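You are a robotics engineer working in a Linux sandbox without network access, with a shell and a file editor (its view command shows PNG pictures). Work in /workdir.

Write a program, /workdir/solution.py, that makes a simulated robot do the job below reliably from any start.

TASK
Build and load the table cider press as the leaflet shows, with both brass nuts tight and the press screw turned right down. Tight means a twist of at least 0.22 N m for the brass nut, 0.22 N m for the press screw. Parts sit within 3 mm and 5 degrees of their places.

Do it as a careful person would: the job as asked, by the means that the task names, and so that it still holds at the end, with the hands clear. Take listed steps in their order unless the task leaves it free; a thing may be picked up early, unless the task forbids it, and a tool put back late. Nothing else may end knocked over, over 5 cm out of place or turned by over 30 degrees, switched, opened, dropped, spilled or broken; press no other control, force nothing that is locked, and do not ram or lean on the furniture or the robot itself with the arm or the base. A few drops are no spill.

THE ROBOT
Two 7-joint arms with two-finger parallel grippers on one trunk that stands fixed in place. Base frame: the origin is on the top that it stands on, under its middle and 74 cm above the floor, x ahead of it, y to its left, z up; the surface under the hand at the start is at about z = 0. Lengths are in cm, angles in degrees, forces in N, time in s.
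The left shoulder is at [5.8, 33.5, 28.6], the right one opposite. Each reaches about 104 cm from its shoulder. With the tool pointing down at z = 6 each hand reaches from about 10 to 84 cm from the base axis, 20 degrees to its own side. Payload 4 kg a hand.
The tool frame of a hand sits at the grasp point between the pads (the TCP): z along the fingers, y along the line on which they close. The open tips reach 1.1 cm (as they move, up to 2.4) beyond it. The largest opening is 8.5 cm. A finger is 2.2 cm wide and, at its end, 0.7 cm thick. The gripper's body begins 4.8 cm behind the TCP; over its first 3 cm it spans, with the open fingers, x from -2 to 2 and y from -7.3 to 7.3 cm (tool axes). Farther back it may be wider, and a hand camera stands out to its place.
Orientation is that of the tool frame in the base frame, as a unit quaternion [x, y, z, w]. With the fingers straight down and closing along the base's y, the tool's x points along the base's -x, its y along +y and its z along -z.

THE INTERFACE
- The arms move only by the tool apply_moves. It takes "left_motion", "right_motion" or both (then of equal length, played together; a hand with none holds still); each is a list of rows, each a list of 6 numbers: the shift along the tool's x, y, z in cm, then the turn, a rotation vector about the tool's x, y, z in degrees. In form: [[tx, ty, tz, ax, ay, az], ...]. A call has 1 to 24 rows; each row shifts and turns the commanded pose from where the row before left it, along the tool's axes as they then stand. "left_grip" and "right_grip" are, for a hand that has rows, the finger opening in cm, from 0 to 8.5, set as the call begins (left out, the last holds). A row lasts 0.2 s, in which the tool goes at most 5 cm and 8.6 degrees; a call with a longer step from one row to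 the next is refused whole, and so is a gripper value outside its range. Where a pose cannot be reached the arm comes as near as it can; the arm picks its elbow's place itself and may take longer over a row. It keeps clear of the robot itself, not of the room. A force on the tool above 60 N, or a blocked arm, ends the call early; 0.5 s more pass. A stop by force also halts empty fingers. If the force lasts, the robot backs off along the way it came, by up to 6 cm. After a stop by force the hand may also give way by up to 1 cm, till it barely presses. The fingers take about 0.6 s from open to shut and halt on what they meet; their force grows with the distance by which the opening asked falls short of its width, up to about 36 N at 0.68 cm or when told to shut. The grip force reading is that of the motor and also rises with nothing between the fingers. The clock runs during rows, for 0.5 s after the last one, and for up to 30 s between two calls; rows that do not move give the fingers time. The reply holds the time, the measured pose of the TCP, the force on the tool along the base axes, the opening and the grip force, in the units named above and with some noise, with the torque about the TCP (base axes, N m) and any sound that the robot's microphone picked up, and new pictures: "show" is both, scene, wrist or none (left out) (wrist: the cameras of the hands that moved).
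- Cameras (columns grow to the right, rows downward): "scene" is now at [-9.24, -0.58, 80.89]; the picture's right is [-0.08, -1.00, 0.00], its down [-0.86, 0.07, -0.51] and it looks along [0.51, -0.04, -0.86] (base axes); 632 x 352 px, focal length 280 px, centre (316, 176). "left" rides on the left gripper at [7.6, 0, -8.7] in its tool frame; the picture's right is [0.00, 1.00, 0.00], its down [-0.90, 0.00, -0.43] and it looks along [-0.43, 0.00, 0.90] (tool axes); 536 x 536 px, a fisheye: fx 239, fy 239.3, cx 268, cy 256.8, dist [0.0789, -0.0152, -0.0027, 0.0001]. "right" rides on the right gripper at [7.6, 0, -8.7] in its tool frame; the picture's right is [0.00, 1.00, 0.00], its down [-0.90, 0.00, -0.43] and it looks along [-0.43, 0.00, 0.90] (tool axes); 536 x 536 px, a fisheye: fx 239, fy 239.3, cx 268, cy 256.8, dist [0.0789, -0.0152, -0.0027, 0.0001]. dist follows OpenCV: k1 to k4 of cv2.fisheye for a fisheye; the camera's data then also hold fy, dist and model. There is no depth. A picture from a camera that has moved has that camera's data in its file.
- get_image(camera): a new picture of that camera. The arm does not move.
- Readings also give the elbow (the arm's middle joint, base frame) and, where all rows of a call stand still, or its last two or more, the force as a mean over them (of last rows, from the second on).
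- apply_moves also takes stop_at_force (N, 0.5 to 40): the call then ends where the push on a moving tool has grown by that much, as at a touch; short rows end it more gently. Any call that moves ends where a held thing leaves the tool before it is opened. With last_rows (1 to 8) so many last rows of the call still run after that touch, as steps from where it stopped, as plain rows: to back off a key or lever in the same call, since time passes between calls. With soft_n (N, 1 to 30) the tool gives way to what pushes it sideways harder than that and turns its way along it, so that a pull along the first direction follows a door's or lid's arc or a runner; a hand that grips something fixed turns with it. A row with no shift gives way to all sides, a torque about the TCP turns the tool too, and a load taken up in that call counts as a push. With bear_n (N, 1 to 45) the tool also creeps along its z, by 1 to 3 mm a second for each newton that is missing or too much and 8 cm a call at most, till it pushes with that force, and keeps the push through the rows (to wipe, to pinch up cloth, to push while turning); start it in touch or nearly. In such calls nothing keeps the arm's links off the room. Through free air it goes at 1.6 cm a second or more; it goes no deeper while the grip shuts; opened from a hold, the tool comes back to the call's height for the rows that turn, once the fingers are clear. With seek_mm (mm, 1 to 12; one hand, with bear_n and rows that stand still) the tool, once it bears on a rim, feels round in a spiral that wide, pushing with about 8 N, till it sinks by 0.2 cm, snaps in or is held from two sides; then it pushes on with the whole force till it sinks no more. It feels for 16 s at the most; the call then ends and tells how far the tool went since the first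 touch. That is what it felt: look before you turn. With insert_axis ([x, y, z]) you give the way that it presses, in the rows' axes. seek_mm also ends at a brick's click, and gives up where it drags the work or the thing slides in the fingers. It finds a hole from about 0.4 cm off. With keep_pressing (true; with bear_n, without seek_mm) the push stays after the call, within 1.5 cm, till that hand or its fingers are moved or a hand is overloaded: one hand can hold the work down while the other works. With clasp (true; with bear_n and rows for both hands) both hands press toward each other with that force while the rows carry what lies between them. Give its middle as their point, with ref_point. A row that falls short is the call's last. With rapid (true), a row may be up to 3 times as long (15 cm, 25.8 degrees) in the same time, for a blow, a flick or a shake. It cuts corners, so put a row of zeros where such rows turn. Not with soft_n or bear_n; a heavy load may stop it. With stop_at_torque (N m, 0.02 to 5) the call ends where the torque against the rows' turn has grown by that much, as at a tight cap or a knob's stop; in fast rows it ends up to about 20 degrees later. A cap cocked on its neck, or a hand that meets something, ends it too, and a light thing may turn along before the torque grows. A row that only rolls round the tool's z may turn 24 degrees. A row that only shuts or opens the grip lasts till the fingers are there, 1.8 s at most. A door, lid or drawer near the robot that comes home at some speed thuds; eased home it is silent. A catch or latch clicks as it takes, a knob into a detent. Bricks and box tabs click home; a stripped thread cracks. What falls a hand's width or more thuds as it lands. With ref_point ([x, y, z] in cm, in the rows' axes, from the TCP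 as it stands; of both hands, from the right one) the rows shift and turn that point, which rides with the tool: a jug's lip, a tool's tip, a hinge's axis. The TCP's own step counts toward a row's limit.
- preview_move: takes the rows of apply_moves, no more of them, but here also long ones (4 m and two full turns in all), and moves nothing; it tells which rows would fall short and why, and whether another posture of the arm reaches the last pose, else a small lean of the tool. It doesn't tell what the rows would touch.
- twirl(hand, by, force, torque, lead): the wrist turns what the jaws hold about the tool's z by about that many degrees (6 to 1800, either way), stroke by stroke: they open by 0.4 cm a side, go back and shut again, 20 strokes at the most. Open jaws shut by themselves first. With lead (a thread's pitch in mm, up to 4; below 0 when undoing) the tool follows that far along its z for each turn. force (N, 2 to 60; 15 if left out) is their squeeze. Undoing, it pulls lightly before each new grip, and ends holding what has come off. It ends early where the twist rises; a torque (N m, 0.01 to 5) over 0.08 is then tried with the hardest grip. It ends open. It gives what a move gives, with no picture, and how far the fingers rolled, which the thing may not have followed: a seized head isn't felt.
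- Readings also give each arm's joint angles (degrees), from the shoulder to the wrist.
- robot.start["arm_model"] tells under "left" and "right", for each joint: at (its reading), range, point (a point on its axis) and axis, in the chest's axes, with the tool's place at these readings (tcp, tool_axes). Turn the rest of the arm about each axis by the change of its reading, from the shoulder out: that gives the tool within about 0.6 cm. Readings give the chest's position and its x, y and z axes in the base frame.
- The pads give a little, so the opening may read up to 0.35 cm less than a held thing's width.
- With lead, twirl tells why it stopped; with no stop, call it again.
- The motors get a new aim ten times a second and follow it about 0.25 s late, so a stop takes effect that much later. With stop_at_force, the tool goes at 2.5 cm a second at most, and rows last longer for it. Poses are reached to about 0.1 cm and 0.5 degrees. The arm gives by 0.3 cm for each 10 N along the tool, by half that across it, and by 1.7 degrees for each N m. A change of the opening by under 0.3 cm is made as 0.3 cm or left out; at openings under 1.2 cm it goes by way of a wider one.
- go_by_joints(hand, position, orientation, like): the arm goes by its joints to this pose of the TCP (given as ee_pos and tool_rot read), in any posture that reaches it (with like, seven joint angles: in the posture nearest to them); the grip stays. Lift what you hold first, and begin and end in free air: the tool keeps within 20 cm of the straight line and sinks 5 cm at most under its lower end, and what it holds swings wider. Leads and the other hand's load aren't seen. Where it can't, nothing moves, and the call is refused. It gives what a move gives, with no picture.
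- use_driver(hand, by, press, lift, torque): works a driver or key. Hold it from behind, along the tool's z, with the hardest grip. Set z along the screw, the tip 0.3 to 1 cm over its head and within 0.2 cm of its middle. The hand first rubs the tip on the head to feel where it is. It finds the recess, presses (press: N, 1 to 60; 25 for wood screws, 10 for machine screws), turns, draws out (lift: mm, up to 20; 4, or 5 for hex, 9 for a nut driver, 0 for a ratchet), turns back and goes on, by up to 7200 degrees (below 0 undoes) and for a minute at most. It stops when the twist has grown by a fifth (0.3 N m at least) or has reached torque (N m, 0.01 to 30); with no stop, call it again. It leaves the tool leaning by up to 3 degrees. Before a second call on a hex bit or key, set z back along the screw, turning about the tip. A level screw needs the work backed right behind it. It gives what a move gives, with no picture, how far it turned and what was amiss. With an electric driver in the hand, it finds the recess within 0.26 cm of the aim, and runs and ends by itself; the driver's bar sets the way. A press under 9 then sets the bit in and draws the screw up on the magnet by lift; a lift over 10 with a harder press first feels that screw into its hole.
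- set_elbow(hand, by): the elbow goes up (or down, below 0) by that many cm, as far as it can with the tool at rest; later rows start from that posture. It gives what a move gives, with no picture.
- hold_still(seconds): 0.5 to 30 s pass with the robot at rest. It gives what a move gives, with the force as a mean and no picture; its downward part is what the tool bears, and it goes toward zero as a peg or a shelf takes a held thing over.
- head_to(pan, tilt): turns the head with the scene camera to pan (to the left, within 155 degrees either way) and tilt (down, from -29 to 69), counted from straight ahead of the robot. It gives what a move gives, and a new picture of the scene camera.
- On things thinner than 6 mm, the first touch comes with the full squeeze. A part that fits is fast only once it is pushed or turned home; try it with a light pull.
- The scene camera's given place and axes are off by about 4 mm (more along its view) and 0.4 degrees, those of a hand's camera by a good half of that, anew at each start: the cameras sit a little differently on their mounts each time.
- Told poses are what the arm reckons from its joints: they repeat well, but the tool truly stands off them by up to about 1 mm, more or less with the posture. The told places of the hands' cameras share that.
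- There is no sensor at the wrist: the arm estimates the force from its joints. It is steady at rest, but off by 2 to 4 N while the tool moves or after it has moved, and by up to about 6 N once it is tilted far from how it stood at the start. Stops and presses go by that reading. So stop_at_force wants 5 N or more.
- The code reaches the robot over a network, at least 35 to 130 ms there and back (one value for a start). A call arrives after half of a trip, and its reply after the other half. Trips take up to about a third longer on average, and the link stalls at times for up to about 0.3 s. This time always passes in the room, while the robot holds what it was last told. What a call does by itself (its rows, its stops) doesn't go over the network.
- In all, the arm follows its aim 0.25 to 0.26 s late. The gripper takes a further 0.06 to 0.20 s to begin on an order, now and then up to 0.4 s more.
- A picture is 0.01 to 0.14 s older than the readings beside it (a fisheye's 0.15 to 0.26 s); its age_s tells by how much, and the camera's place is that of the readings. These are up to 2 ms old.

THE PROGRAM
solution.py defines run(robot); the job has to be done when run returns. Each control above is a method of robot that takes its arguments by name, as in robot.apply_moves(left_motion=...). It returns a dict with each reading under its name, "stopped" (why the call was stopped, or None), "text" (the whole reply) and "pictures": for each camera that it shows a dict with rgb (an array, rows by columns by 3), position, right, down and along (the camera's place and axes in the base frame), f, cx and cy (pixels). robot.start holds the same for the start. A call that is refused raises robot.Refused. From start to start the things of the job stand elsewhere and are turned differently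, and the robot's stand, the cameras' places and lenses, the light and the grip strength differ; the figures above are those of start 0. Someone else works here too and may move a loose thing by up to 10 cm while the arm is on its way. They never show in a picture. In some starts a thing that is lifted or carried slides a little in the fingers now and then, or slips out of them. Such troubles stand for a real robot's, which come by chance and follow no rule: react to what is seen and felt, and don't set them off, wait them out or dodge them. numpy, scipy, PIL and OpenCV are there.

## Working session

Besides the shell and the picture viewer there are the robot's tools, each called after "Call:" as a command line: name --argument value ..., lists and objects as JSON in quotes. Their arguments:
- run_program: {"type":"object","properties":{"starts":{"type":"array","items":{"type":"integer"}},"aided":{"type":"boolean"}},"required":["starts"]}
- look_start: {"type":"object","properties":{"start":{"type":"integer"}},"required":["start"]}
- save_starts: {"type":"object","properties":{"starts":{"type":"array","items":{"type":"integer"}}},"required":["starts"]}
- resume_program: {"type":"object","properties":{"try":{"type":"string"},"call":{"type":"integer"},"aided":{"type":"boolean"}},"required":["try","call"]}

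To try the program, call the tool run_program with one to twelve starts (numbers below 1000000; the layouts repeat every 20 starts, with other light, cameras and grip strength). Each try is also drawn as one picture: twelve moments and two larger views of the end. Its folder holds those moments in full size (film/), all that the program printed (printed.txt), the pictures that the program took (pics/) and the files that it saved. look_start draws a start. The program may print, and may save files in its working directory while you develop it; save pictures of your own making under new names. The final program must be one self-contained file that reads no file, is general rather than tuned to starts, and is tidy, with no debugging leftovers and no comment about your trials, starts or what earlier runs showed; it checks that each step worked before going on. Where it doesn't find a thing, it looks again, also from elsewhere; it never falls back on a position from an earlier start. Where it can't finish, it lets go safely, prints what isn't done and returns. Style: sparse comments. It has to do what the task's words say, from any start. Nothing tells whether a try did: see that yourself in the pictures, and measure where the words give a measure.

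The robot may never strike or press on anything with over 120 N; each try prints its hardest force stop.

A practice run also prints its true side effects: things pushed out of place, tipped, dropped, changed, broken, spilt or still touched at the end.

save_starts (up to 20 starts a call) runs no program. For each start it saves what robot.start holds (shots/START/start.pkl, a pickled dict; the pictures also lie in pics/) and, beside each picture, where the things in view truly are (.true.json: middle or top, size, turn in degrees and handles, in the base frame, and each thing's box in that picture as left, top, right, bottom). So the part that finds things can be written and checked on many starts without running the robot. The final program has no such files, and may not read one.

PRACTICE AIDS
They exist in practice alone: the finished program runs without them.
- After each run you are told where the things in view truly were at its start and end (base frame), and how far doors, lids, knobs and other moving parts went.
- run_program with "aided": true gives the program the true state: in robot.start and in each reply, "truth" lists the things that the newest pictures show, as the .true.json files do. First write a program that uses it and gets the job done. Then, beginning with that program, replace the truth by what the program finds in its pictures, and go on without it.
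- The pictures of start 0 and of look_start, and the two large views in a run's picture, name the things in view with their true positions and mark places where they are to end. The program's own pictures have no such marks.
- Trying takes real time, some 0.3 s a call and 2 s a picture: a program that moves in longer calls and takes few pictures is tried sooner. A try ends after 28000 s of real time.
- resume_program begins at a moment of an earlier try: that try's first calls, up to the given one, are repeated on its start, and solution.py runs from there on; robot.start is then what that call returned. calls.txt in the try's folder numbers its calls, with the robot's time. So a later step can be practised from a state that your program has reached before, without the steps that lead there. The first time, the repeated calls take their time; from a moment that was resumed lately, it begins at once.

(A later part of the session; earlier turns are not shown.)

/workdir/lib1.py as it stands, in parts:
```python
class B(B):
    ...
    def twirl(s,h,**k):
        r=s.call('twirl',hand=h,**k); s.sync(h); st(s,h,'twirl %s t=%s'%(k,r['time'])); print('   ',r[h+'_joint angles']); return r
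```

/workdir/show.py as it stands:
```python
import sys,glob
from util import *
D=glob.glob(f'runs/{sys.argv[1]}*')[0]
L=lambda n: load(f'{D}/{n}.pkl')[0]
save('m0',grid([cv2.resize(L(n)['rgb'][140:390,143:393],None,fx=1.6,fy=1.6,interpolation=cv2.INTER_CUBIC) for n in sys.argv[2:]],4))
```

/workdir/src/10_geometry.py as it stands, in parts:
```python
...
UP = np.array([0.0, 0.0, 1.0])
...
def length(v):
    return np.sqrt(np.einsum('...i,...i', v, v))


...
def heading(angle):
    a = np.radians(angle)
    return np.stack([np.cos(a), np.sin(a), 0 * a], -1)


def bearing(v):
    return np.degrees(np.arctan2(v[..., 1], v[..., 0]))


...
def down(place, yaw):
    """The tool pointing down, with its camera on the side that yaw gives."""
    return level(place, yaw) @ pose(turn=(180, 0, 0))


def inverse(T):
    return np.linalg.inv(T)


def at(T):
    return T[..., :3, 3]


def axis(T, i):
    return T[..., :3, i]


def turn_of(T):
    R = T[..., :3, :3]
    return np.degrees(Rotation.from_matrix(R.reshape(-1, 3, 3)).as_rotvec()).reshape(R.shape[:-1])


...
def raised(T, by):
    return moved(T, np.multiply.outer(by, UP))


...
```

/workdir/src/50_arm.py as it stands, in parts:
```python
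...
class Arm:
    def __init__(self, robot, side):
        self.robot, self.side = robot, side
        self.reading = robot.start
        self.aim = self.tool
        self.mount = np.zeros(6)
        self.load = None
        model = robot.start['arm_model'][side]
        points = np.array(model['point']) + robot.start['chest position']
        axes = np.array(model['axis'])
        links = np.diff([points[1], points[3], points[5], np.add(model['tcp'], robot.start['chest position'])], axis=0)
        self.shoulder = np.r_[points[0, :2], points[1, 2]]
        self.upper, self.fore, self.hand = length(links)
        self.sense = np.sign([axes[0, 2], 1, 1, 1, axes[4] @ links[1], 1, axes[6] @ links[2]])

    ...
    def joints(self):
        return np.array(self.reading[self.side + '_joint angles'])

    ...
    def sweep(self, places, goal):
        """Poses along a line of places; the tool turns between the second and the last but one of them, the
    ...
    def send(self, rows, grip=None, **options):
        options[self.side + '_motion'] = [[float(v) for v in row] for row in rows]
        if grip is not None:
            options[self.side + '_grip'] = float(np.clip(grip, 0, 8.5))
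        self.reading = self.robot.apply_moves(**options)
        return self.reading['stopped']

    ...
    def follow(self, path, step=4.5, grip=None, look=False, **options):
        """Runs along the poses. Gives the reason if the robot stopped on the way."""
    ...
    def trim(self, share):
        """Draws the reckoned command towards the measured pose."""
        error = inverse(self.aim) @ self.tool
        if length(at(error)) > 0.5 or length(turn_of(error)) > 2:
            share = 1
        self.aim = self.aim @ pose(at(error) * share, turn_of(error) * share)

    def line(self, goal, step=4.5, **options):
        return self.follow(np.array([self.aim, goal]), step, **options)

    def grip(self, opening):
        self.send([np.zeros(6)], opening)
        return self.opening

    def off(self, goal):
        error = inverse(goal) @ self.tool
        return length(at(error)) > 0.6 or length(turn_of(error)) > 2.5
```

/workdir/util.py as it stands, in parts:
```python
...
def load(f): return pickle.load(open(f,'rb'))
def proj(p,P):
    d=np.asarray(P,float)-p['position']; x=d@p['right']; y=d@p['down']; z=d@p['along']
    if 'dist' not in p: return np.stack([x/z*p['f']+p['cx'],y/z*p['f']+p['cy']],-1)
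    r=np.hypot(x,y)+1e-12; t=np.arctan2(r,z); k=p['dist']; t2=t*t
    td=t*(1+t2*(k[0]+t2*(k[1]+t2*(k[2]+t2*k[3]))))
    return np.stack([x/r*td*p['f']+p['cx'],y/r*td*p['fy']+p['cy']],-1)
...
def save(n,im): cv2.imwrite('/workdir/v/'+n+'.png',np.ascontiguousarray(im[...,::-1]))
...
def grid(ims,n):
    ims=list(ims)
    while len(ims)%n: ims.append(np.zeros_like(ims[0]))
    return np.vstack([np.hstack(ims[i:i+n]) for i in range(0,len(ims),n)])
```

View /workdir/v/a.png

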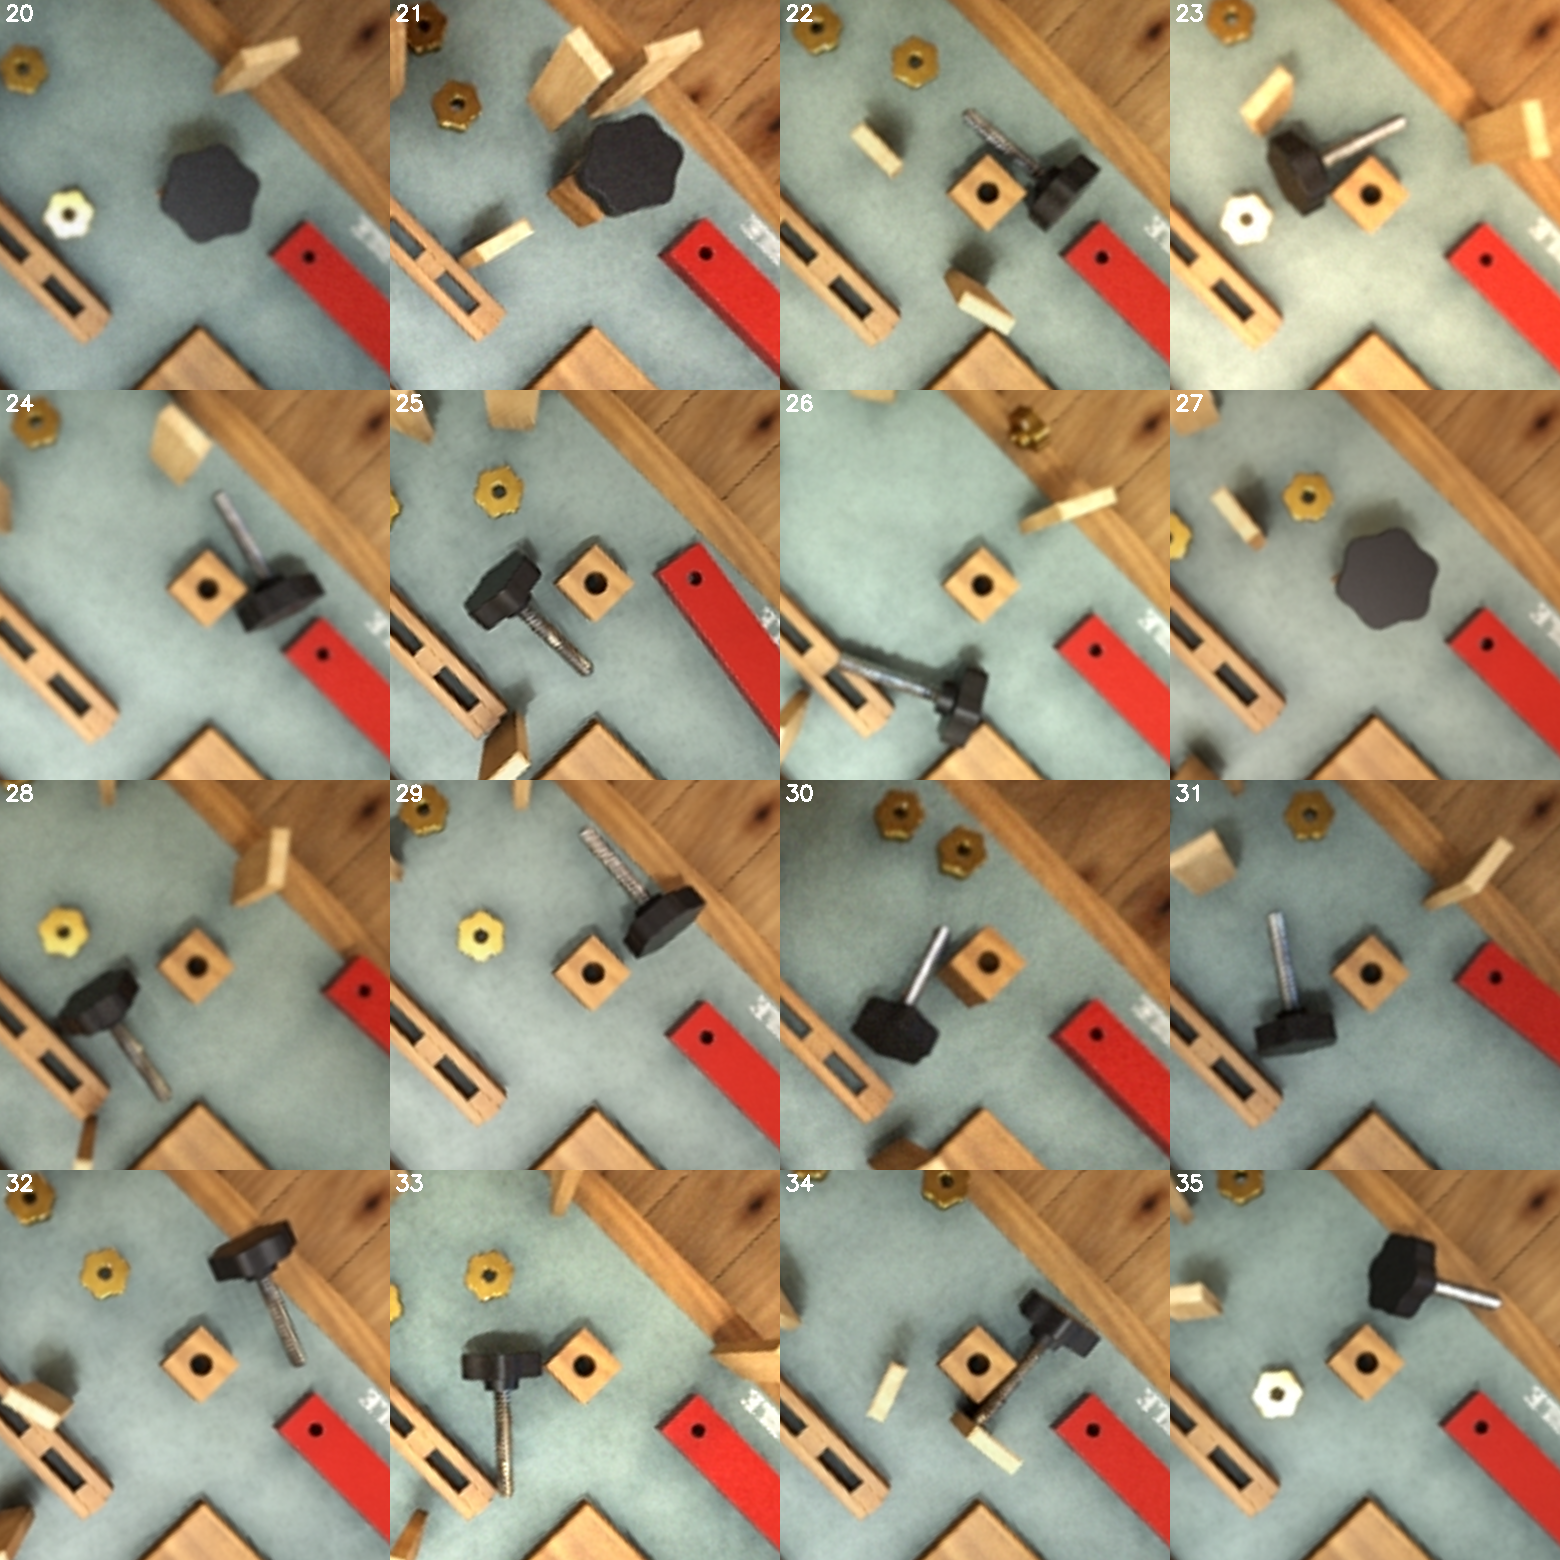

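```bash
cd /workdir && cat > xl.py <<'E'

import pickle,time
np.set_printoptions(precision=2,suppress=True,linewidth=200)
def go(a,g,**k):
    s=a.follow(a.sweep([at(a.aim),at(g)],g),**k)
    if s or a.off(g): print('OFF',a.side,at(g),at(a.tool),s,a.joints)
def settle(a,g,n=4):
    for i in range(n):
        e=inverse(a.tool)@g
        if length(at(e))<.03 and length(turn_of(e))<.3: break
        a.send([np.r_[at(e),turn_of(e)],np.zeros(6),np.zeros(6)])
    e=inverse(a.tool)@g; a.aim=g; print('settle',i,at(e),turn_of(e))
def st(a,m):
    r=a.reading; s=a.side; t=r['text'].split('\n'); k=[x for x in t if not x.startswith(('left_','right_','time','chest','head','hardest','stops so','stopped')) and x]
    print(m,r['time'],at(a.tool),'yaw %.0f j7 %.0f'%(bearing(axis(a.tool,0)),a.joints[6]),'F',r[s+'_ft_force'],'T',r[s+'_ft_torque'],'o',a.opening,r['stopped'],k)
def shot(a,n):
    a.send([np.zeros(6)]*3,show='wrist'); pickle.dump((a.reading['pictures'][a.side],a.reading['text'],a.tool,a.reading.get('truth')),open(n+'.pkl','wb'))
Z=np.zeros(6)
E
cat > x8.py <<'E'
def run(robot):
    a=Arm(robot,'left'); C=np.array([42.78,-8.08,0]); P=C+11*heading(135); N=np.array([30.97,14.41,0])
    a.grip(4.6); go(a,down(N+26*UP,210)); go(a,down(N+12*UP,210)); shot(a,'n0'); a.line(down(N+3.75*UP,210),1.5); settle(a,down(N+3.75*UP,210)); a.grip(0); st(a,'nut')
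    go(a,down(N+30*UP,210)); go(a,down(P+30*UP,100)); go(a,down(P+24.4*UP,100),step=1.5); settle(a,down(P+24.4*UP,100)); shot(a,'n1')
    a.line(down(P+22.8*UP,100),.15,stop_at_force=5); st(a,'touch'); shot(a,'n2')
    a.send([Z]*4,bear_n=6); st(a,'bear')
    for i in range(6):
        a.send([[0,0,0,0,0,-8]]*5 if i==0 else [[0,0,0,0,0,8]]*5,bear_n=6); st(a,'roll')
    shot(a,'n3')
    a.send([[0,0,-.05,0,0,0]]*6+[Z]*3,stop_at_force=6); st(a,'pull')
    a.send([Z]*3,bear_n=3); st(a,'bear')
    for i in range(2):
        a.reading=robot.twirl(hand='left',by=720,lead=1.25,torque=.3); st(a,'twirl'); a.trim(1); shot(a,'n%d'%(4+i))
E
cat src/10_geometry.py src/50_arm.py xl.py x8.py > solution.py; python3 -m py_compile solution.py
```

```text
(no output)
```

Call:
resume_program --try "runs/008_start0" --call 116 --aided true

```text
start 0: the program ran to its end; ended at 328 s after 35 calls; force stops 0; side effects: none; picture: runs/011_start0/film.png
truly, at the start (base frame, cm): slotted foot ring middle [57.3, -27.6, 2.3], turned 135.0 degrees; press stave middle [20.4, 33.6, 6.2], turned -55.0 degrees; press stave middle [8.8, 23.4, 6.2], turned 12.0 degrees; press stave middle [23.3, 16.3, 6.2], turned -135.0 degrees; press stave middle [13.1, 19.7, 6.2], turned 0.0 degrees; press stave middle [18.7, 15.3, 6.2], turned -129.0 degrees; press stave middle [42.3, 23.6, 6.2], turned -75.0 degrees; press stave middle [28.7, 35.9, 6.2], turned 158.0 degrees; press stave middle [23.9, 22.1, 6.2], turned -118.0 degrees; press stave middle [20.7, 12.4, 6.2], turned 124.0 degrees; press stave middle [12.4, 9.8, 6.2], turned -86.0 degrees; top hoop middle [82.3, -27.8, 2.2], turned -129.0 degrees; apple pulp bag middle [68.5, -13.3, 5.2], turned 135.0 degrees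; pressing plate middle [68.0, -43.7, 3.2], turned 86.0 degrees; cross beam middle [54.8, 3.9, 2.2], turned 135.0 degrees; washer middle [25.1, 33.6, 2.2], turned 135.0 degrees
truly, at the end (base frame, cm): slotted foot ring middle [42.8, -8.1, 4.7], turned 135.0 degrees; press stave middle [20.4, 33.6, 6.2], turned -55.0 degrees; press stave middle [8.8, 23.4, 6.2], turned 12.0 degrees; press stave middle [23.3, 16.3, 6.2], turned -135.0 degrees; press stave middle [13.1, 19.7, 6.2], turned 0.0 degrees; press stave middle [18.7, 15.3, 6.2], turned -129.0 degrees; press stave middle [42.3, 23.6, 6.2], turned -75.0 degrees; press stave middle [28.7, 35.9, 6.2], turned 158.0 degrees; press stave middle [23.9, 22.1, 6.2], turned -118.0 degrees; press stave middle [20.7, 12.4, 6.2], turned 124.0 degrees; press stave middle [12.4, 9.8, 6.2], turned -86.0 degrees; top hoop middle [82.3, -27.9, 2.2], turned -129.0 degrees; apple pulp bag middle [42.8, -8.0, 8.1], turned 135.0 degrees; pressing plate middle [43.0, -8.1, 12.1], turned 85.0 degrees; cross beam middle [42.7, -8.0, 17.8], turned 135.0 degrees; washer middle [25.1, 33.6, 2.2], turned 135.0 degrees
settle 3 [ 0.01 -0.02 -0.02] [ 0.14 -0.08  0.38]
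nut 180.8 [30.97 14.43  3.74] yaw -150 j7 96 F [-1.6, -0.2, 1.8] T [0.2, -0.23, -0.07] o 3.37 None ["left joints allow a turn about the tool's z of: [130.0, -360.0]"]
settle 3 [-0.01 -0.03 -0.07] [-0.06 -0.25 -0.02]
touch 200.3 [35.09 -0.33 22.71] yaw 100 j7 -147 F [-1.2, -0.7, 1.9] T [0.11, -0.21, 0.0] o 3.37 None ["left joints allow a turn about the tool's z of: [360.0, -90.0]"]
bear 202.8 [35.04 -0.33 22.47] yaw 100 j7 -147 F [-1.1, -0.3, 5.1] T [0.17, -0.04, 0.1] o 3.37 None ["left joints allow a turn about the tool's z of: [360.0, -90.0]"]
roll 204.9 [35.05 -0.34 22.36] yaw 140 j7 -177 F [-2.7, 1.8, 7.6] T [-0.2, -0.24, -0.04] o 2.92 None ["left joints allow a turn about the tool's z of: [360.0, -50.0]"]
roll 206.5 [35.04 -0.35 22.34] yaw 100 j7 -141 F [-1.7, 0.2, 2.8] T [0.09, -0.15, 0.05] o 2.92 None ["left joints allow a turn about the tool's z of: [360.0, -90.0]"]
roll 208.1 [35.02 -0.34 22.33] yaw 61 j7 -105 F [-1.6, 1.5, 3.1] T [-0.12, -0.26, 0.15] o 2.92 None ["left joints allow a turn about the tool's z of: [340.0, -130.0]"]
roll 209.7 [35.   -0.33 22.31] yaw 20 j7 -68 F [-1.6, 2.1, 4.1] T [-0.01, -0.15, -0.05] o 2.92 None ["left joints allow a turn about the tool's z of: [300.0, -170.0]"]
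roll 211.3 [35.   -0.31 22.3 ] yaw -20 j7 -31 F [-2.9, 0.9, 6.1] T [0.18, -0.03, -0.03] o 2.92 None ["left joints allow a turn about the tool's z of: [260.0, -210.0]"]
roll 212.9 [35.01 -0.3  22.28] yaw -60 j7 5 F [-1.7, 0.3, 3.9] T [0.05, -0.21, -0.02] o 2.92 None ["left joints allow a turn about the tool's z of: [220.0, -250.0]"]
pull 216.4 [35.01 -0.3  22.28] yaw -60 j7 5 F [-0.6, -0.7, -5.1] T [0.04, -0.21, -0.04] o 2.92 None ["left joints allow a turn about the tool's z of: [220.0, -250.0]"]
bear 217.6 [35.01 -0.3  22.28] yaw -60 j7 4 F [-2.5, 1.7, 5.2] T [0.1, -0.14, -0.04] o 2.92 None ["left joints allow a turn about the tool's z of: [220.0, -250.0]"]
twirl 265.9 [35.03 -0.31 22.13] yaw 121 j7 159 F [-0.3, 0.0, 0.9] T [0.04, -0.13, -0.1] o 4.45 None ['fingers rolled: 720.0', 'strokes: 5']
twirl 326.5 [35.02 -0.32 21.91] yaw 121 j7 153 F [-2.1, -1.4, 0.7] T [0.2, -0.23, -0.05] o 4.45 None ['fingers rolled: 720.0', 'strokes: 5']
```

```bash
cd /workdir
cat > x9.py <<'E'
def run(robot):
    a=Arm(robot,'left'); C=np.array([42.78,-8.08,0]); P=C+11*heading(135); N=np.array([30.97,14.41,0]); S=np.array([39.3,15.75,0])
    a.grip(4.6); go(a,down(N+26*UP,195)); go(a,down(N+12*UP,195)); a.line(down(N+3.75*UP,195),1.5); settle(a,down(N+3.75*UP,195)); a.grip(0); st(a,'nut')
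    go(a,down(N+30*UP,210)); go(a,down(P+30*UP,120)); go(a,down(P+24.4*UP,120),step=1.5); settle(a,down(P+24.4*UP,120))
    a.line(down(P+22.*UP,120),.15,stop_at_force=5); st(a,'touch')
    a.send([[0,0,0,0,0,12]]*24,bear_n=6); st(a,'roll')
    a.send([[0,0,-.05,0,0,0]]*6+[Z]*3,stop_at_force=6); st(a,'pull')
    a.send([Z]*3,bear_n=3); st(a,'bear')
    for i in range(3):
        a.reading=robot.twirl(hand='left',by=1800,lead=1.25,torque=.35); st(a,'twirl'); a.trim(1); shot(a,'n%d'%(4+i))
        if a.reading['stopped'] or 'fingers rolled: 1800' not in a.reading['text']: break
    a.reading=robot.twirl(hand='left',by=60,lead=1.25,torque=.35); st(a,'twirl'); a.trim(1)
    a.line(raised(a.aim,8)); shot(a,'n8')
    go(a,down(S+28*UP,188),grip=0); go(a,down(S+14*UP,188)); a.line(down(S+11*UP,188),.2,stop_at_force=5); a.send([Z]*3,bear_n=3); st(a,'top'); top=at(a.tool)[2]-2.42; a.trim(1)
    a.line(down(S+20*UP,188),grip=7); shot(a,'s0'); g=down(S+(top+.3)*UP,188); a.line(g,1.5); settle(a,g); shot(a,'s1'); a.grip(0); st(a,'screw')
    a.line(raised(g,6),1.5); a.line(down(S+32*UP,188)); shot(a,'s2'); z=top+.3-1.2+18.8
    go(a,down(C+32*UP,135)); g=down(C+(z+1.5)*UP,135); a.line(g,1.5); settle(a,g); shot(a,'s3')
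    a.line(raised(g,-6),.2,stop_at_force=5); st(a,'touch'); shot(a,'s4')
    a.send([Z]*4,bear_n=6,seek_mm=4); st(a,'seek'); shot(a,'s5')
    for i in range(2): a.send([[0,0,0,0,0,12]]*11,bear_n=6); st(a,'roll')
    a.send([[0,0,-.05,0,0,0]]*6+[Z]*3,stop_at_force=6); st(a,'pull'); held=a.reading['left_ft_force'][2]<-3
    a.send([Z]*3,bear_n=3); st(a,'bear'); shot(a,'s6')
    for i in range(3*held):
        a.reading=robot.twirl(hand='left',by=1800,lead=1.5,torque=.35); st(a,'twirl'); a.trim(1); shot(a,'s%d'%(7+i))
        if a.reading['stopped'] or 'fingers rolled: 1800' not in a.reading['text']: break
E
cat src/10_geometry.py src/50_arm.py xl.py x9.py > solution.py; python3 -m py_compile solution.py
```

```text
(no output)
```

Call:
resume_program --try "runs/008_start0" --call 116 --aided true

```text
start 0: the program ran to its end; ended at 367 s after 55 calls; force stops 0; side effects: press screw is still touched; picture: runs/012_start0/film.png
truly, at the start (base frame, cm): slotted foot ring middle [57.3, -27.6, 2.3], turned 135.0 degrees; press stave middle [20.4, 33.6, 6.2], turned -55.0 degrees; press stave middle [8.8, 23.4, 6.2], turned 12.0 degrees; press stave middle [23.3, 16.3, 6.2], turned -135.0 degrees; press stave middle [13.1, 19.7, 6.2], turned 0.0 degrees; press stave middle [18.7, 15.3, 6.2], turned -129.0 degrees; press stave middle [42.3, 23.6, 6.2], turned -75.0 degrees; press stave middle [28.7, 35.9, 6.2], turned 158.0 degrees; press stave middle [23.9, 22.1, 6.2], turned -118.0 degrees; press stave middle [20.7, 12.4, 6.2], turned 124.0 degrees; press stave middle [12.4, 9.8, 6.2], turned -86.0 degrees; top hoop middle [82.3, -27.8, 2.2], turned -129.0 degrees; apple pulp bag middle [68.5, -13.3, 5.2], turned 135.0 degrees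; pressing plate middle [68.0, -43.7, 3.2], turned 86.0 degrees; cross beam middle [54.8, 3.9, 2.2], turned 135.0 degrees; washer middle [25.1, 33.6, 2.2], turned 135.0 degrees
truly, at the end (base frame, cm): slotted foot ring middle [44.7, -11.5, 4.7], turned 135.0 degrees; press stave middle [20.4, 33.6, 6.2], turned -55.0 degrees; press stave middle [8.8, 23.4, 6.2], turned 12.0 degrees; press stave middle [23.3, 16.3, 6.2], turned -135.0 degrees; press stave middle [13.1, 19.7, 6.2], turned 0.0 degrees; press stave middle [18.7, 15.3, 6.2], turned -129.0 degrees; press stave middle [42.4, 23.6, 6.2], turned -75.0 degrees; press stave middle [28.7, 35.9, 6.2], turned 158.0 degrees; press stave middle [23.9, 22.1, 6.2], turned -118.0 degrees; press stave middle [20.7, 12.4, 6.2], turned 124.0 degrees; press stave middle [12.4, 9.8, 6.2], turned -86.0 degrees; top hoop middle [82.3, -27.9, 2.2], turned -129.0 degrees; apple pulp bag middle [44.6, -11.4, 8.1], turned 135.0 degrees; pressing plate middle [44.8, -11.4, 12.1], turned 85.0 degrees; cross beam middle [44.7, -11.6, 17.8], turned 135.0 degrees; washer middle [25.1, 33.6, 2.2], turned 135.0 degrees
.3, 0.4] T [0.03, -0.05, -0.15] o 4.48 None ['fingers rolled: 820.0', 'strokes: 6']
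twirl 279.7 [35.01 -0.33 22.17] yaw 93 j7 175 F [-0.9, -0.1, 0.9] T [0.02, -0.05, -0.15] o 4.48 None ['fingers rolled: 60.0', 'strokes: 1']
top 290.3 [39.25 15.68 12.89] yaw -172 j7 101 F [-2.6, 0.9, 3.1] T [-0.06, -0.09, 0.03] o 0.0 None ["left joints allow a turn about the tool's z of: [100.0, -360.0]"]
settle 3 [ 0.06  0.05 -0.04] [-0.24  0.21  0.02]
screw 303.4 [39.36 15.77 10.76] yaw -172 j7 99 F [-2.0, -0.5, 0.5] T [-0.17, -0.34, 0.03] o 5.56 None ["left joints allow a turn about the tool's z of: [100.0, -360.0]"]
settle 3 [-0.07  0.04 -0.02] [ 0.04  0.11 -0.18]
touch 319.8 [42.68 -8.08 28.04] yaw 135 j7 147 F [-0.6, -0.3, -0.8] T [-0.01, -0.03, -0.05] o 5.56 stopped in row 12 (left hand): the force on the tool changed by as much as was asked; the commanded pose now lies on the row's line, as far along as the tool got ["left joints allow a turn about the tool's z of: [30.0, -360.0]"]
seek 340.8 [43.06 -8.35 24.54] yaw 134 j7 148 F [-10.4, 9.6, 6.2] T [0.04, 0.04, 0.05] o 5.56 None ["left joints allow a turn about the tool's z of: [30.0, -360.0]", 'the left tool went since the first touch: [0.35, -0.22, -0.05]']
roll 343.8 [43.34 -8.4  24.23] yaw 94 j7 176 F [-3.8, 3.1, -13.4] T [-0.2, -0.67, -0.2] o 5.36 None ['left hand out of reach, approached as far as the arm can: row 4 (row 4: joint 6, 7 at its end (1 is at the shoulder); short by 0.0 cm and 7.0 degrees)', "left joints allow a turn about the tool's z of: [0.0, -360.0]"]
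roll 344.6 [43.35 -8.36 24.28] yaw 94 j7 174 F [-3.0, 3.9, -12.5] T [-0.04, -0.5, -0.15] o 5.36 None ['left hand out of reach, approached as far as the arm can: row 1 (row 1: joint 6, 7 at its end (1 is at the shoulder); short by 0.0 cm and 12.0 degrees)', "left joints allow a turn about the tool's z of: [0.0, -360.0]"]
pull 345.7 [43.39 -8.43 23.96] yaw 94 j7 175 F [-1.6, 2.4, -6.4] T [0.23, -0.22, 0.0] o 5.36 stopped in row 2 (left hand): the force on the tool changed by as much as was asked; the commanded pose now lies on the row's line, as far along as the tool got ["left joints allow a turn about the tool's z of: [0.0, -360.0]"]
bear 346.8 [43.41 -8.54 23.35] yaw 94 j7 175 F [1.1, 1.3, -3.6] T [0.34, -0.28, 0.1] o 5.36 None ["left joints allow a turn about the tool's z of: [0.0, -360.0]"]
twirl 365.4 [43.31 -7.96 23.02] yaw -87 j7 2 F [-1.5, 1.5, 0.8] T [0.01, -0.16, -0.07] o 0.0 the grip shut on nothing ['fingers rolled: 0.0', 'strokes: 0']
```

```bash
cd /workdir; head -8 runs/012_start0/printed.txt | cut -c1-400; python3 show.py 012 n4 n8 s0 s1 s2 s3 s4 s5 s6 s7
```

```text
settle 1 [ 0.   -0.01 -0.01] [ 0.11  0.01 -0.07]
nut 176.3 [30.94 14.43  3.73] yaw -165 j7 110 F [-1.5, 0.0, 0.2] T [0.08, -0.23, -0.1] o 2.95 None ["left joints allow a turn about the tool's z of: [120.0, -360.0]"]
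settle 2 [ 0.01 -0.03 -0.01] [ 0.1  -0.06 -0.  ]
touch 194.3 [35.06 -0.36 22.46] yaw 120 j7 -165 F [-0.9, 0.1, 0.7] T [-0.02, -0.19, -0.06] o 2.95 stopped in row 15 (left hand): the force on the tool changed by as much as was asked; the commanded pose now lies on the row's line, as far along as the tool got ["left joints allow a turn about the tool's z of: [360.0, -70.0]"]
roll 202.3 [35.08 -0.29 22.34] yaw -168 j7 92 F [-1.1, 1.7, 7.5] T [0.06, 0.1, 0.07] o 2.92 None ["left joints allow a turn about the tool's z of: [120.0, -350.0]"]
pull 204.7 [35.08 -0.29 22.34] yaw -168 j7 92 F [-0.3, 0.2, -0.1] T [0.02, 0.07, 0.01] o 2.92 None ["left joints allow a turn about the tool's z of: [120.0, -350.0]"]
bear 205.8 [35.08 -0.29 22.34] yaw -168 j7 92 F [-0.8, 1.1, 5.1] T [0.06, 0.07, 0.01] o 2.92 None ["left joints allow a turn about the tool's z of: [120.0, -350.0]"]
twirl 265.5 [35.01 -0.28 22.19] yaw 92 j7 175 F [0.1, -0.3, 0.4] T [0.03, -0.05, -0.15] o 4.48 None ['fingers rolled: 820.0', 'strokes: 6']
```

View /workdir/v/m0.png

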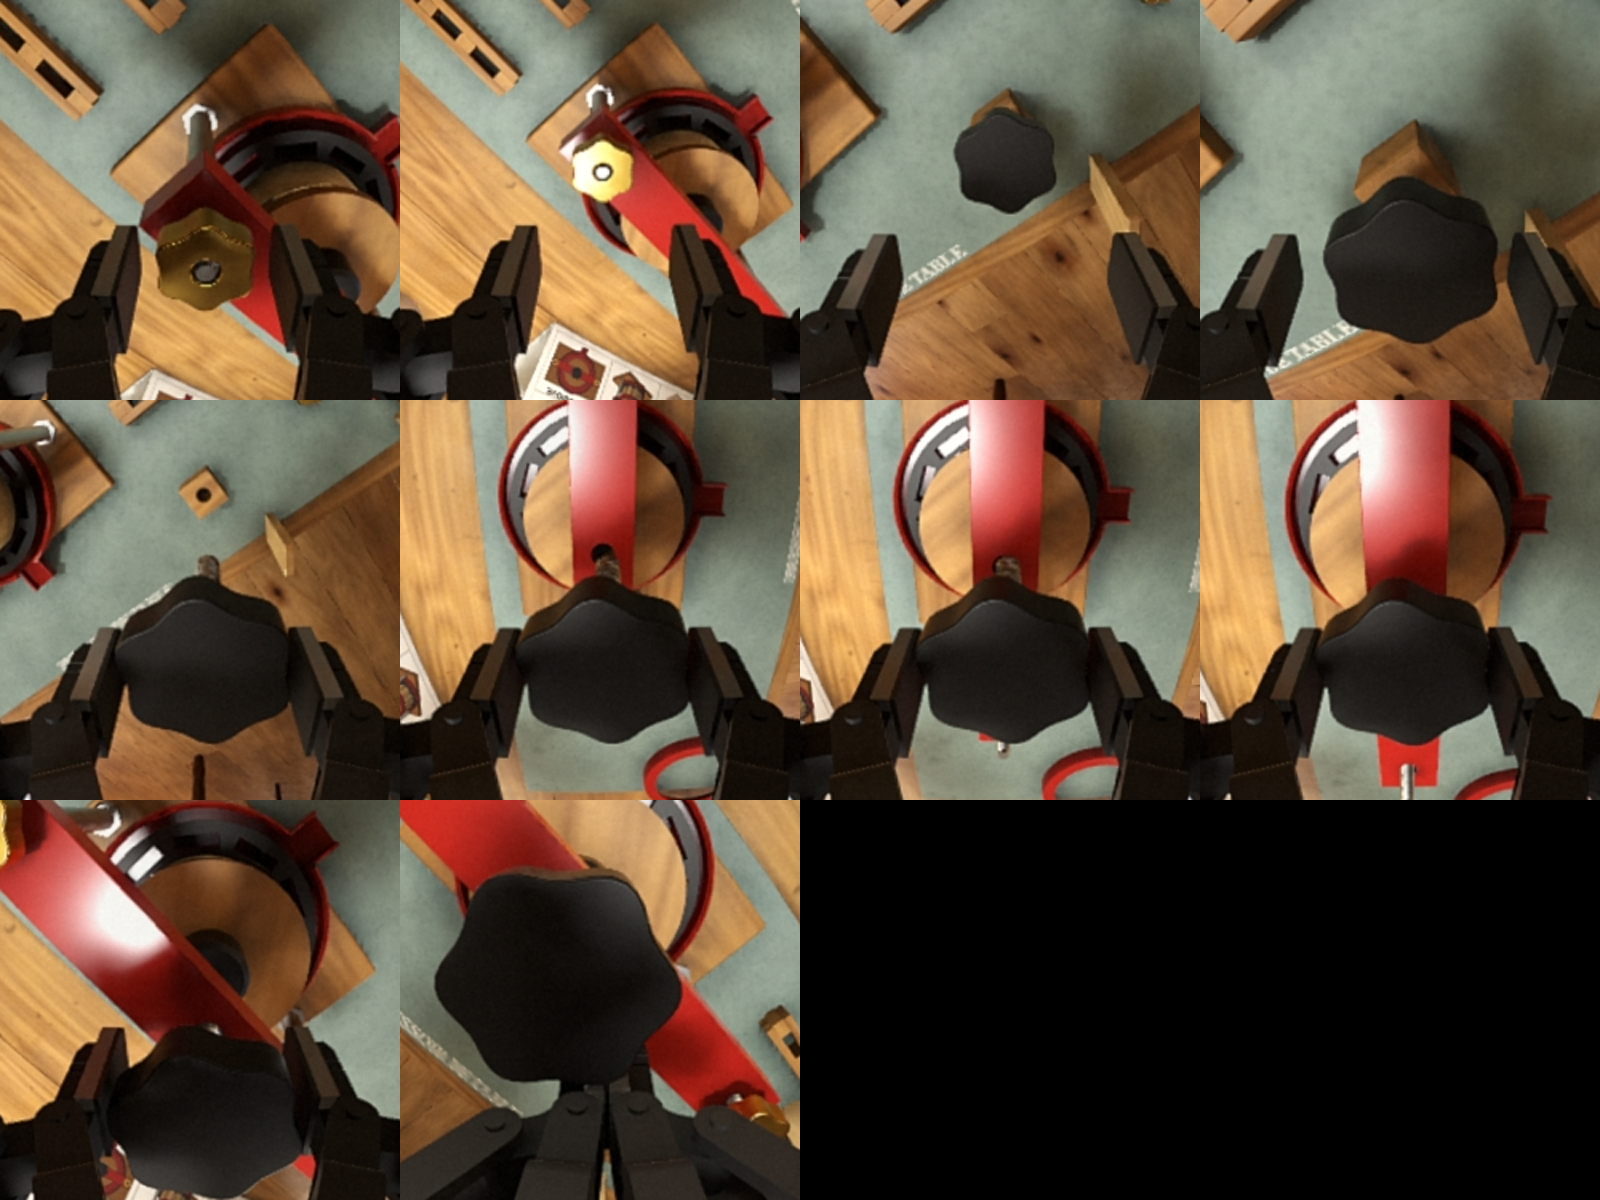

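```bash
cd /workdir
cat > data.py <<'E'
from util import *
import glob
def surveys():
    return {int(f.split('start')[1].split('/')[0]):load(f) for f in sorted(glob.glob('runs/0*/survey.pkl'),key=lambda f:f[-13:])}
E
python3 - <<'E'
from data import *
np.set_printoptions(precision=2,suppress=True,linewidth=200)
from collections import defaultdict
D=defaultdict(list)
H=lambda a:np.array([np.cos(np.radians(a)),np.sin(np.radians(a)),0])
for k,S in surveys().items():
    T=S['start']['truth']; g=lambda n:[t for t in T if t['name']==n]
    C=np.array(g('washer')[0]['centre'])+[17.68,-41.68,-2.2]; Z=np.array([0,0,1.])
    circ=lambda c,r,z:np.array([[c[0],c[1],0]+r*H(a)+z*Z for a in range(0,360,20)])
    P={'mat':np.array([C+a*H(135)+b*H(45)+1.2*Z for a in(-15,-10,-5,0,5,10,15) for b in(-12,-13,11)]),'table':np.array([C+a*H(135)+b*H(45) for a in(0,5,10,15,20) for b in(-24,-28,-32)]),
     'tray':circ(C,7,3.6),'board':np.array([C+a*H(135)+b*H(45)+3*Z for a in(-11,11) for b in(-7,-5,5,7)]),'ring':circ(g('slotted foot ring')[0]['centre'],7.6,3.4),'hoop':circ(g('top hoop')[0]['centre'],7,3.2),'bag':circ(g('apple pulp bag')[0]['centre'],3.5,7.2),'plate':circ(g('pressing plate')[0]['centre'],4.5,3),'boss':circ(g('pressing plate')[0]['centre'],1,5.1),
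     'stave':np.array([t['centre']+5*Z for t in g('press stave') if t['centre'][2]>6]),'washer':circ(g('washer')[0]['centre'],.9,2.4)}
    l=[t['centre']+.4*Z for t in g('press stave') if t['centre'][2]<.6]
    if l: P['lying']=np.array(l)
    for i,v in enumerate(S['views']):
        p=v[1]; im=cv2.GaussianBlur(p['rgb'].astype('f4'),(0,0),.7); c={}
        for n,X in P.items():
            uv=proj(p,X); ok=(np.hypot(*(uv-[268,257]).T)<200)&(uv[:,1]<285)
            if ok.mean()>.6: c[n]=np.median(im[uv[ok,1].round().astype(int),uv[ok,0].round().astype(int)],0)
        for n in c:
            f=np.log(c[n]+10); D[n].append([f[0]-f[1],f[1]-f[2],f.mean(),k,i])
for n in D:
    a=np.array(D[n]); print('%7s'%n,len(a),*[np.percentile(a[:,j],[0,5,50,95,100]) for j in range(3)])
a=np.array(D['mat'])
for k in (20,23,27): print(a[a[:,3]==k][:,[0,1,2,4]].T)
E
```

```text
    mat 141 [-0.07 -0.02  0.06  0.19  0.26] [0.03 0.09 0.24 0.37 0.48] [4.77 4.83 5.09 5.31 5.43]
   tray 158 [0.54 0.61 1.1  1.3  1.35] [-0.06 -0.    0.1   0.21  0.29] [4.03 4.14 4.51 4.89 5.06]
  board 144 [0.23 0.25 0.29 0.38 0.42] [0.38 0.42 0.47 0.57 0.59] [4.54 4.79 5.02 5.22 5.27]
   ring 63 [-0.09 -0.03  0.04  0.09  0.21] [-0.05 -0.02  0.05  0.1   0.21] [3.88 3.95 4.3  4.55 4.94]
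  table 50 [0.15 0.23 0.31 0.4  0.44] [0.33 0.37 0.49 0.61 0.65] [4.61 4.72 4.98 5.26 5.37]
    bag 56 [-0.03  0.    0.18  0.27  0.32] [0.14 0.19 0.35 0.52 0.56] [4.75 4.88 5.21 5.52 5.53]
  plate 27 [0.26 0.28 0.33 0.4  0.45] [0.44 0.48 0.53 0.6  0.61] [4.5  4.69 4.95 5.16 5.17]
   boss 27 [0.02 0.03 0.08 0.12 0.15] [-0.02  0.01  0.07  0.14  0.15] [3.38 3.68 4.03 4.35 4.37]
 washer 46 [-0.02 -0.01  0.13  0.25  0.29] [-0.01  0.01  0.18  0.32  0.33] [4.08 4.25 4.65 5.35 5.39]
  stave 40 [0.01 0.02 0.1  0.2  0.22] [0.2  0.22 0.29 0.38 0.4 ] [4.95 5.1  5.39 5.45 5.47]
   hoop 12 [1.32 1.32 1.37 1.44 1.45] [0.17 0.17 0.26 0.28 0.28] [4.07 4.1  4.3  4.49 4.53]
  lying 24 [-0.01 -0.01  0.09  0.23  0.31] [0.08 0.09 0.27 0.42 0.48] [4.95 5.05 5.38 5.51 5.53]
[[ 0.09  0.17  0.03  0.09 -0.04 -0.01  0.04  0.03  0.12]
 [ 0.25  0.19  0.18  0.14  0.23  0.11  0.2   0.31  0.31]
 [ 4.89  5.03  5.04  4.92  4.91  5.19  5.16  5.02  5.04]
 [ 0.    1.    2.    3.    6.    9.   11.   12.   13.  ]]
[[ 0.03  0.15 -0.03  0.05  0.19  0.12  0.14  0.14  0.13]
 [ 0.27  0.27  0.23  0.16  0.25  0.23  0.28  0.34  0.41]
 [ 5.12  5.09  5.06  4.94  4.93  5.31  5.24  5.22  5.21]
 [ 0.    1.    2.    3.    6.    9.   11.   12.   13.  ]]
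[[ 0.11  0.04  0.09  0.23  0.12  0.1   0.08  0.1   0.07]
 [ 0.32  0.19  0.23  0.28  0.3   0.13  0.29  0.3   0.31]
 [ 4.93  5.    5.15  4.93  4.93  5.26  5.15  5.17  5.19]
 [ 0.    1.    2.    3.    6.    9.   11.   12.   13.  ]]
```

```bash
cd /workdir && python3 - <<'E'
from data import *
SS=surveys()
def mosaic(S,z,s=6):
    X,Y=np.meshgrid(np.arange(-10,110,1/s),np.arange(60,-70,-1/s)); P=np.stack([X,Y,X*0+z],-1); L=[]
    for v in S['views']:
        p=v[1]; uv=proj(p,P).astype('f4'); im=cv2.remap(p['rgb'],uv[...,0],uv[...,1],cv2.INTER_LINEAR).astype('f4')
        d=P-p['position']; ok=(np.hypot(uv[...,0]-268,uv[...,1]-257)<250)&(uv[...,1]<285)&(uv[...,1]>0)&(np.hypot(d[...,0],d[...,1])<42)
        im[~ok]=np.nan; L.append(im)
    im=np.nan_to_num(np.nanmedian(L,0)).astype('u1')
    for x in range(0,101,20): cv2.putText(im,str(x),(int((x+10)*s),12),0,.4,(0,255,0)); cv2.line(im,(int((x+10)*s),0),(int((x+10)*s),8),(0,255,0))
    for y in range(-60,60,20): cv2.putText(im,str(y),(8,int((60-y)*s)),0,.4,(0,255,0)); cv2.line(im,(0,int((60-y)*s)),(8,int((60-y)*s)),(0,255,0))
    return im
import warnings; warnings.simplefilter('ignore')
save('a',grid([mosaic(SS[29],1.2),mosaic(SS[30],1.2)],2))
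E
```

```text
(no output)
```

View /workdir/v/a.png

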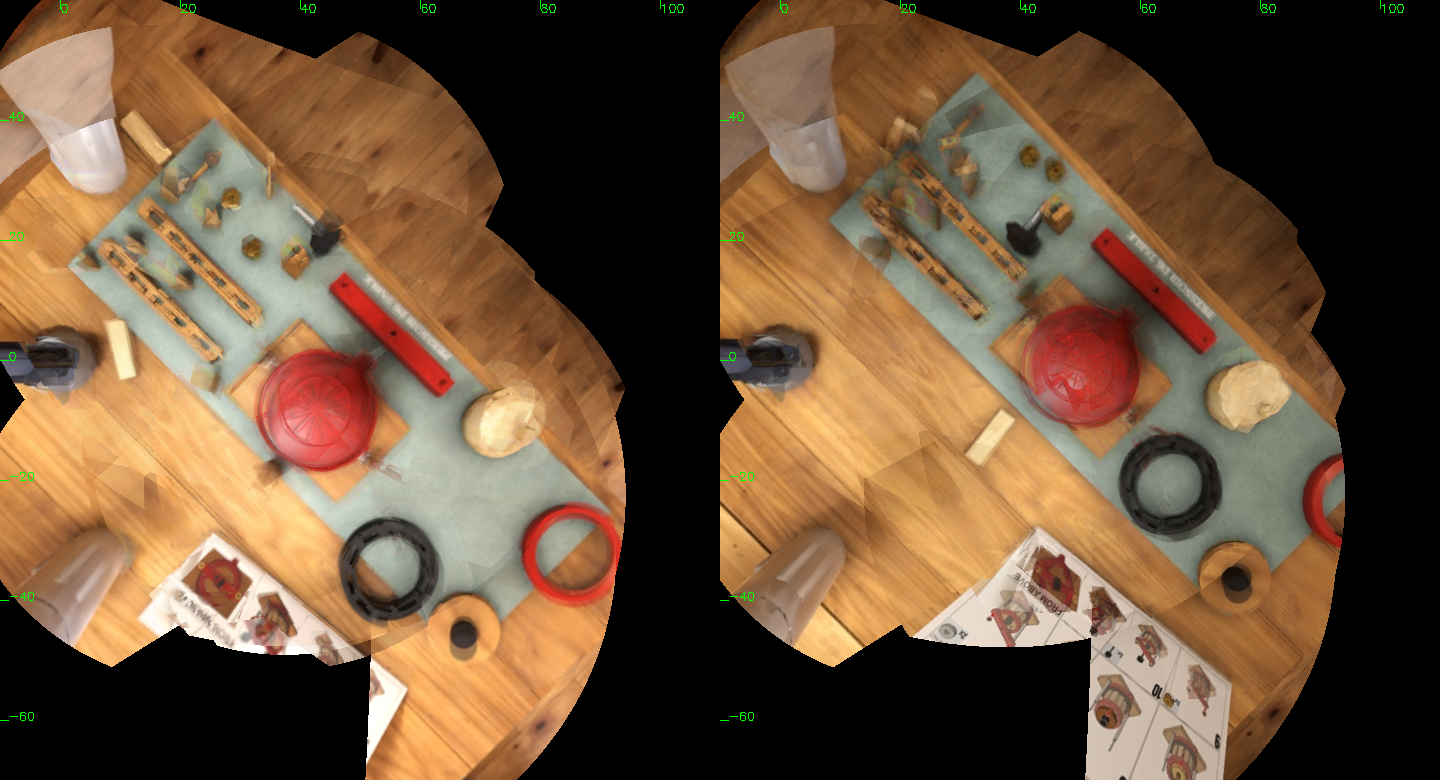

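```bash
cd /workdir && ls runs/006_start0 runs/007_start0 | tr '\n' ' ' && python3 - <<'E'
from data import *
L=lambda r,n: load(f'runs/{r}_start0/{n}.pkl')[0]
a=top(L('008','n1'),(23.9,22.1),11.2,5,80,yaw=-118); b=top(L('008','w0'),(20.4,33.6),11.2,5,80,yaw=-55); c=top(L('008','w0'),(28.7,35.9),11.2,5,80,yaw=158);d=top(L('008','n0'),(42.3,23.6),11.2,5,80,yaw=-75)
r=[cv2.resize(x['rgb'][236:536,118:418],(400,400),interpolation=cv2.INTER_CUBIC) for x in (L('012','s0'),L('012','n8'),L('008','w3'),L('012','s2'))]
save('a',grid([a,b,c,d]+[np.clip(x*1.8,0,255).astype('u1') for x in r],4))
E
```

```text
runs/006_start0: calls.txt film film.png pics printed.txt s0.pkl s1.pkl s2.pkl s3.pkl s4.pkl s5.pkl s6.pkl s7.pkl s8.pkl s9.pkl solution.py  runs/007_start0: b0.pkl b1.pkl b2.pkl b3.pkl c0.pkl c1.pkl c2.pkl c3.pkl calls.txt film film.png h0.pkl h1.pkl h2.pkl h3.pkl p0.pkl p1.pkl p2.pkl p3.pkl pics printed.txt solution.py 
```

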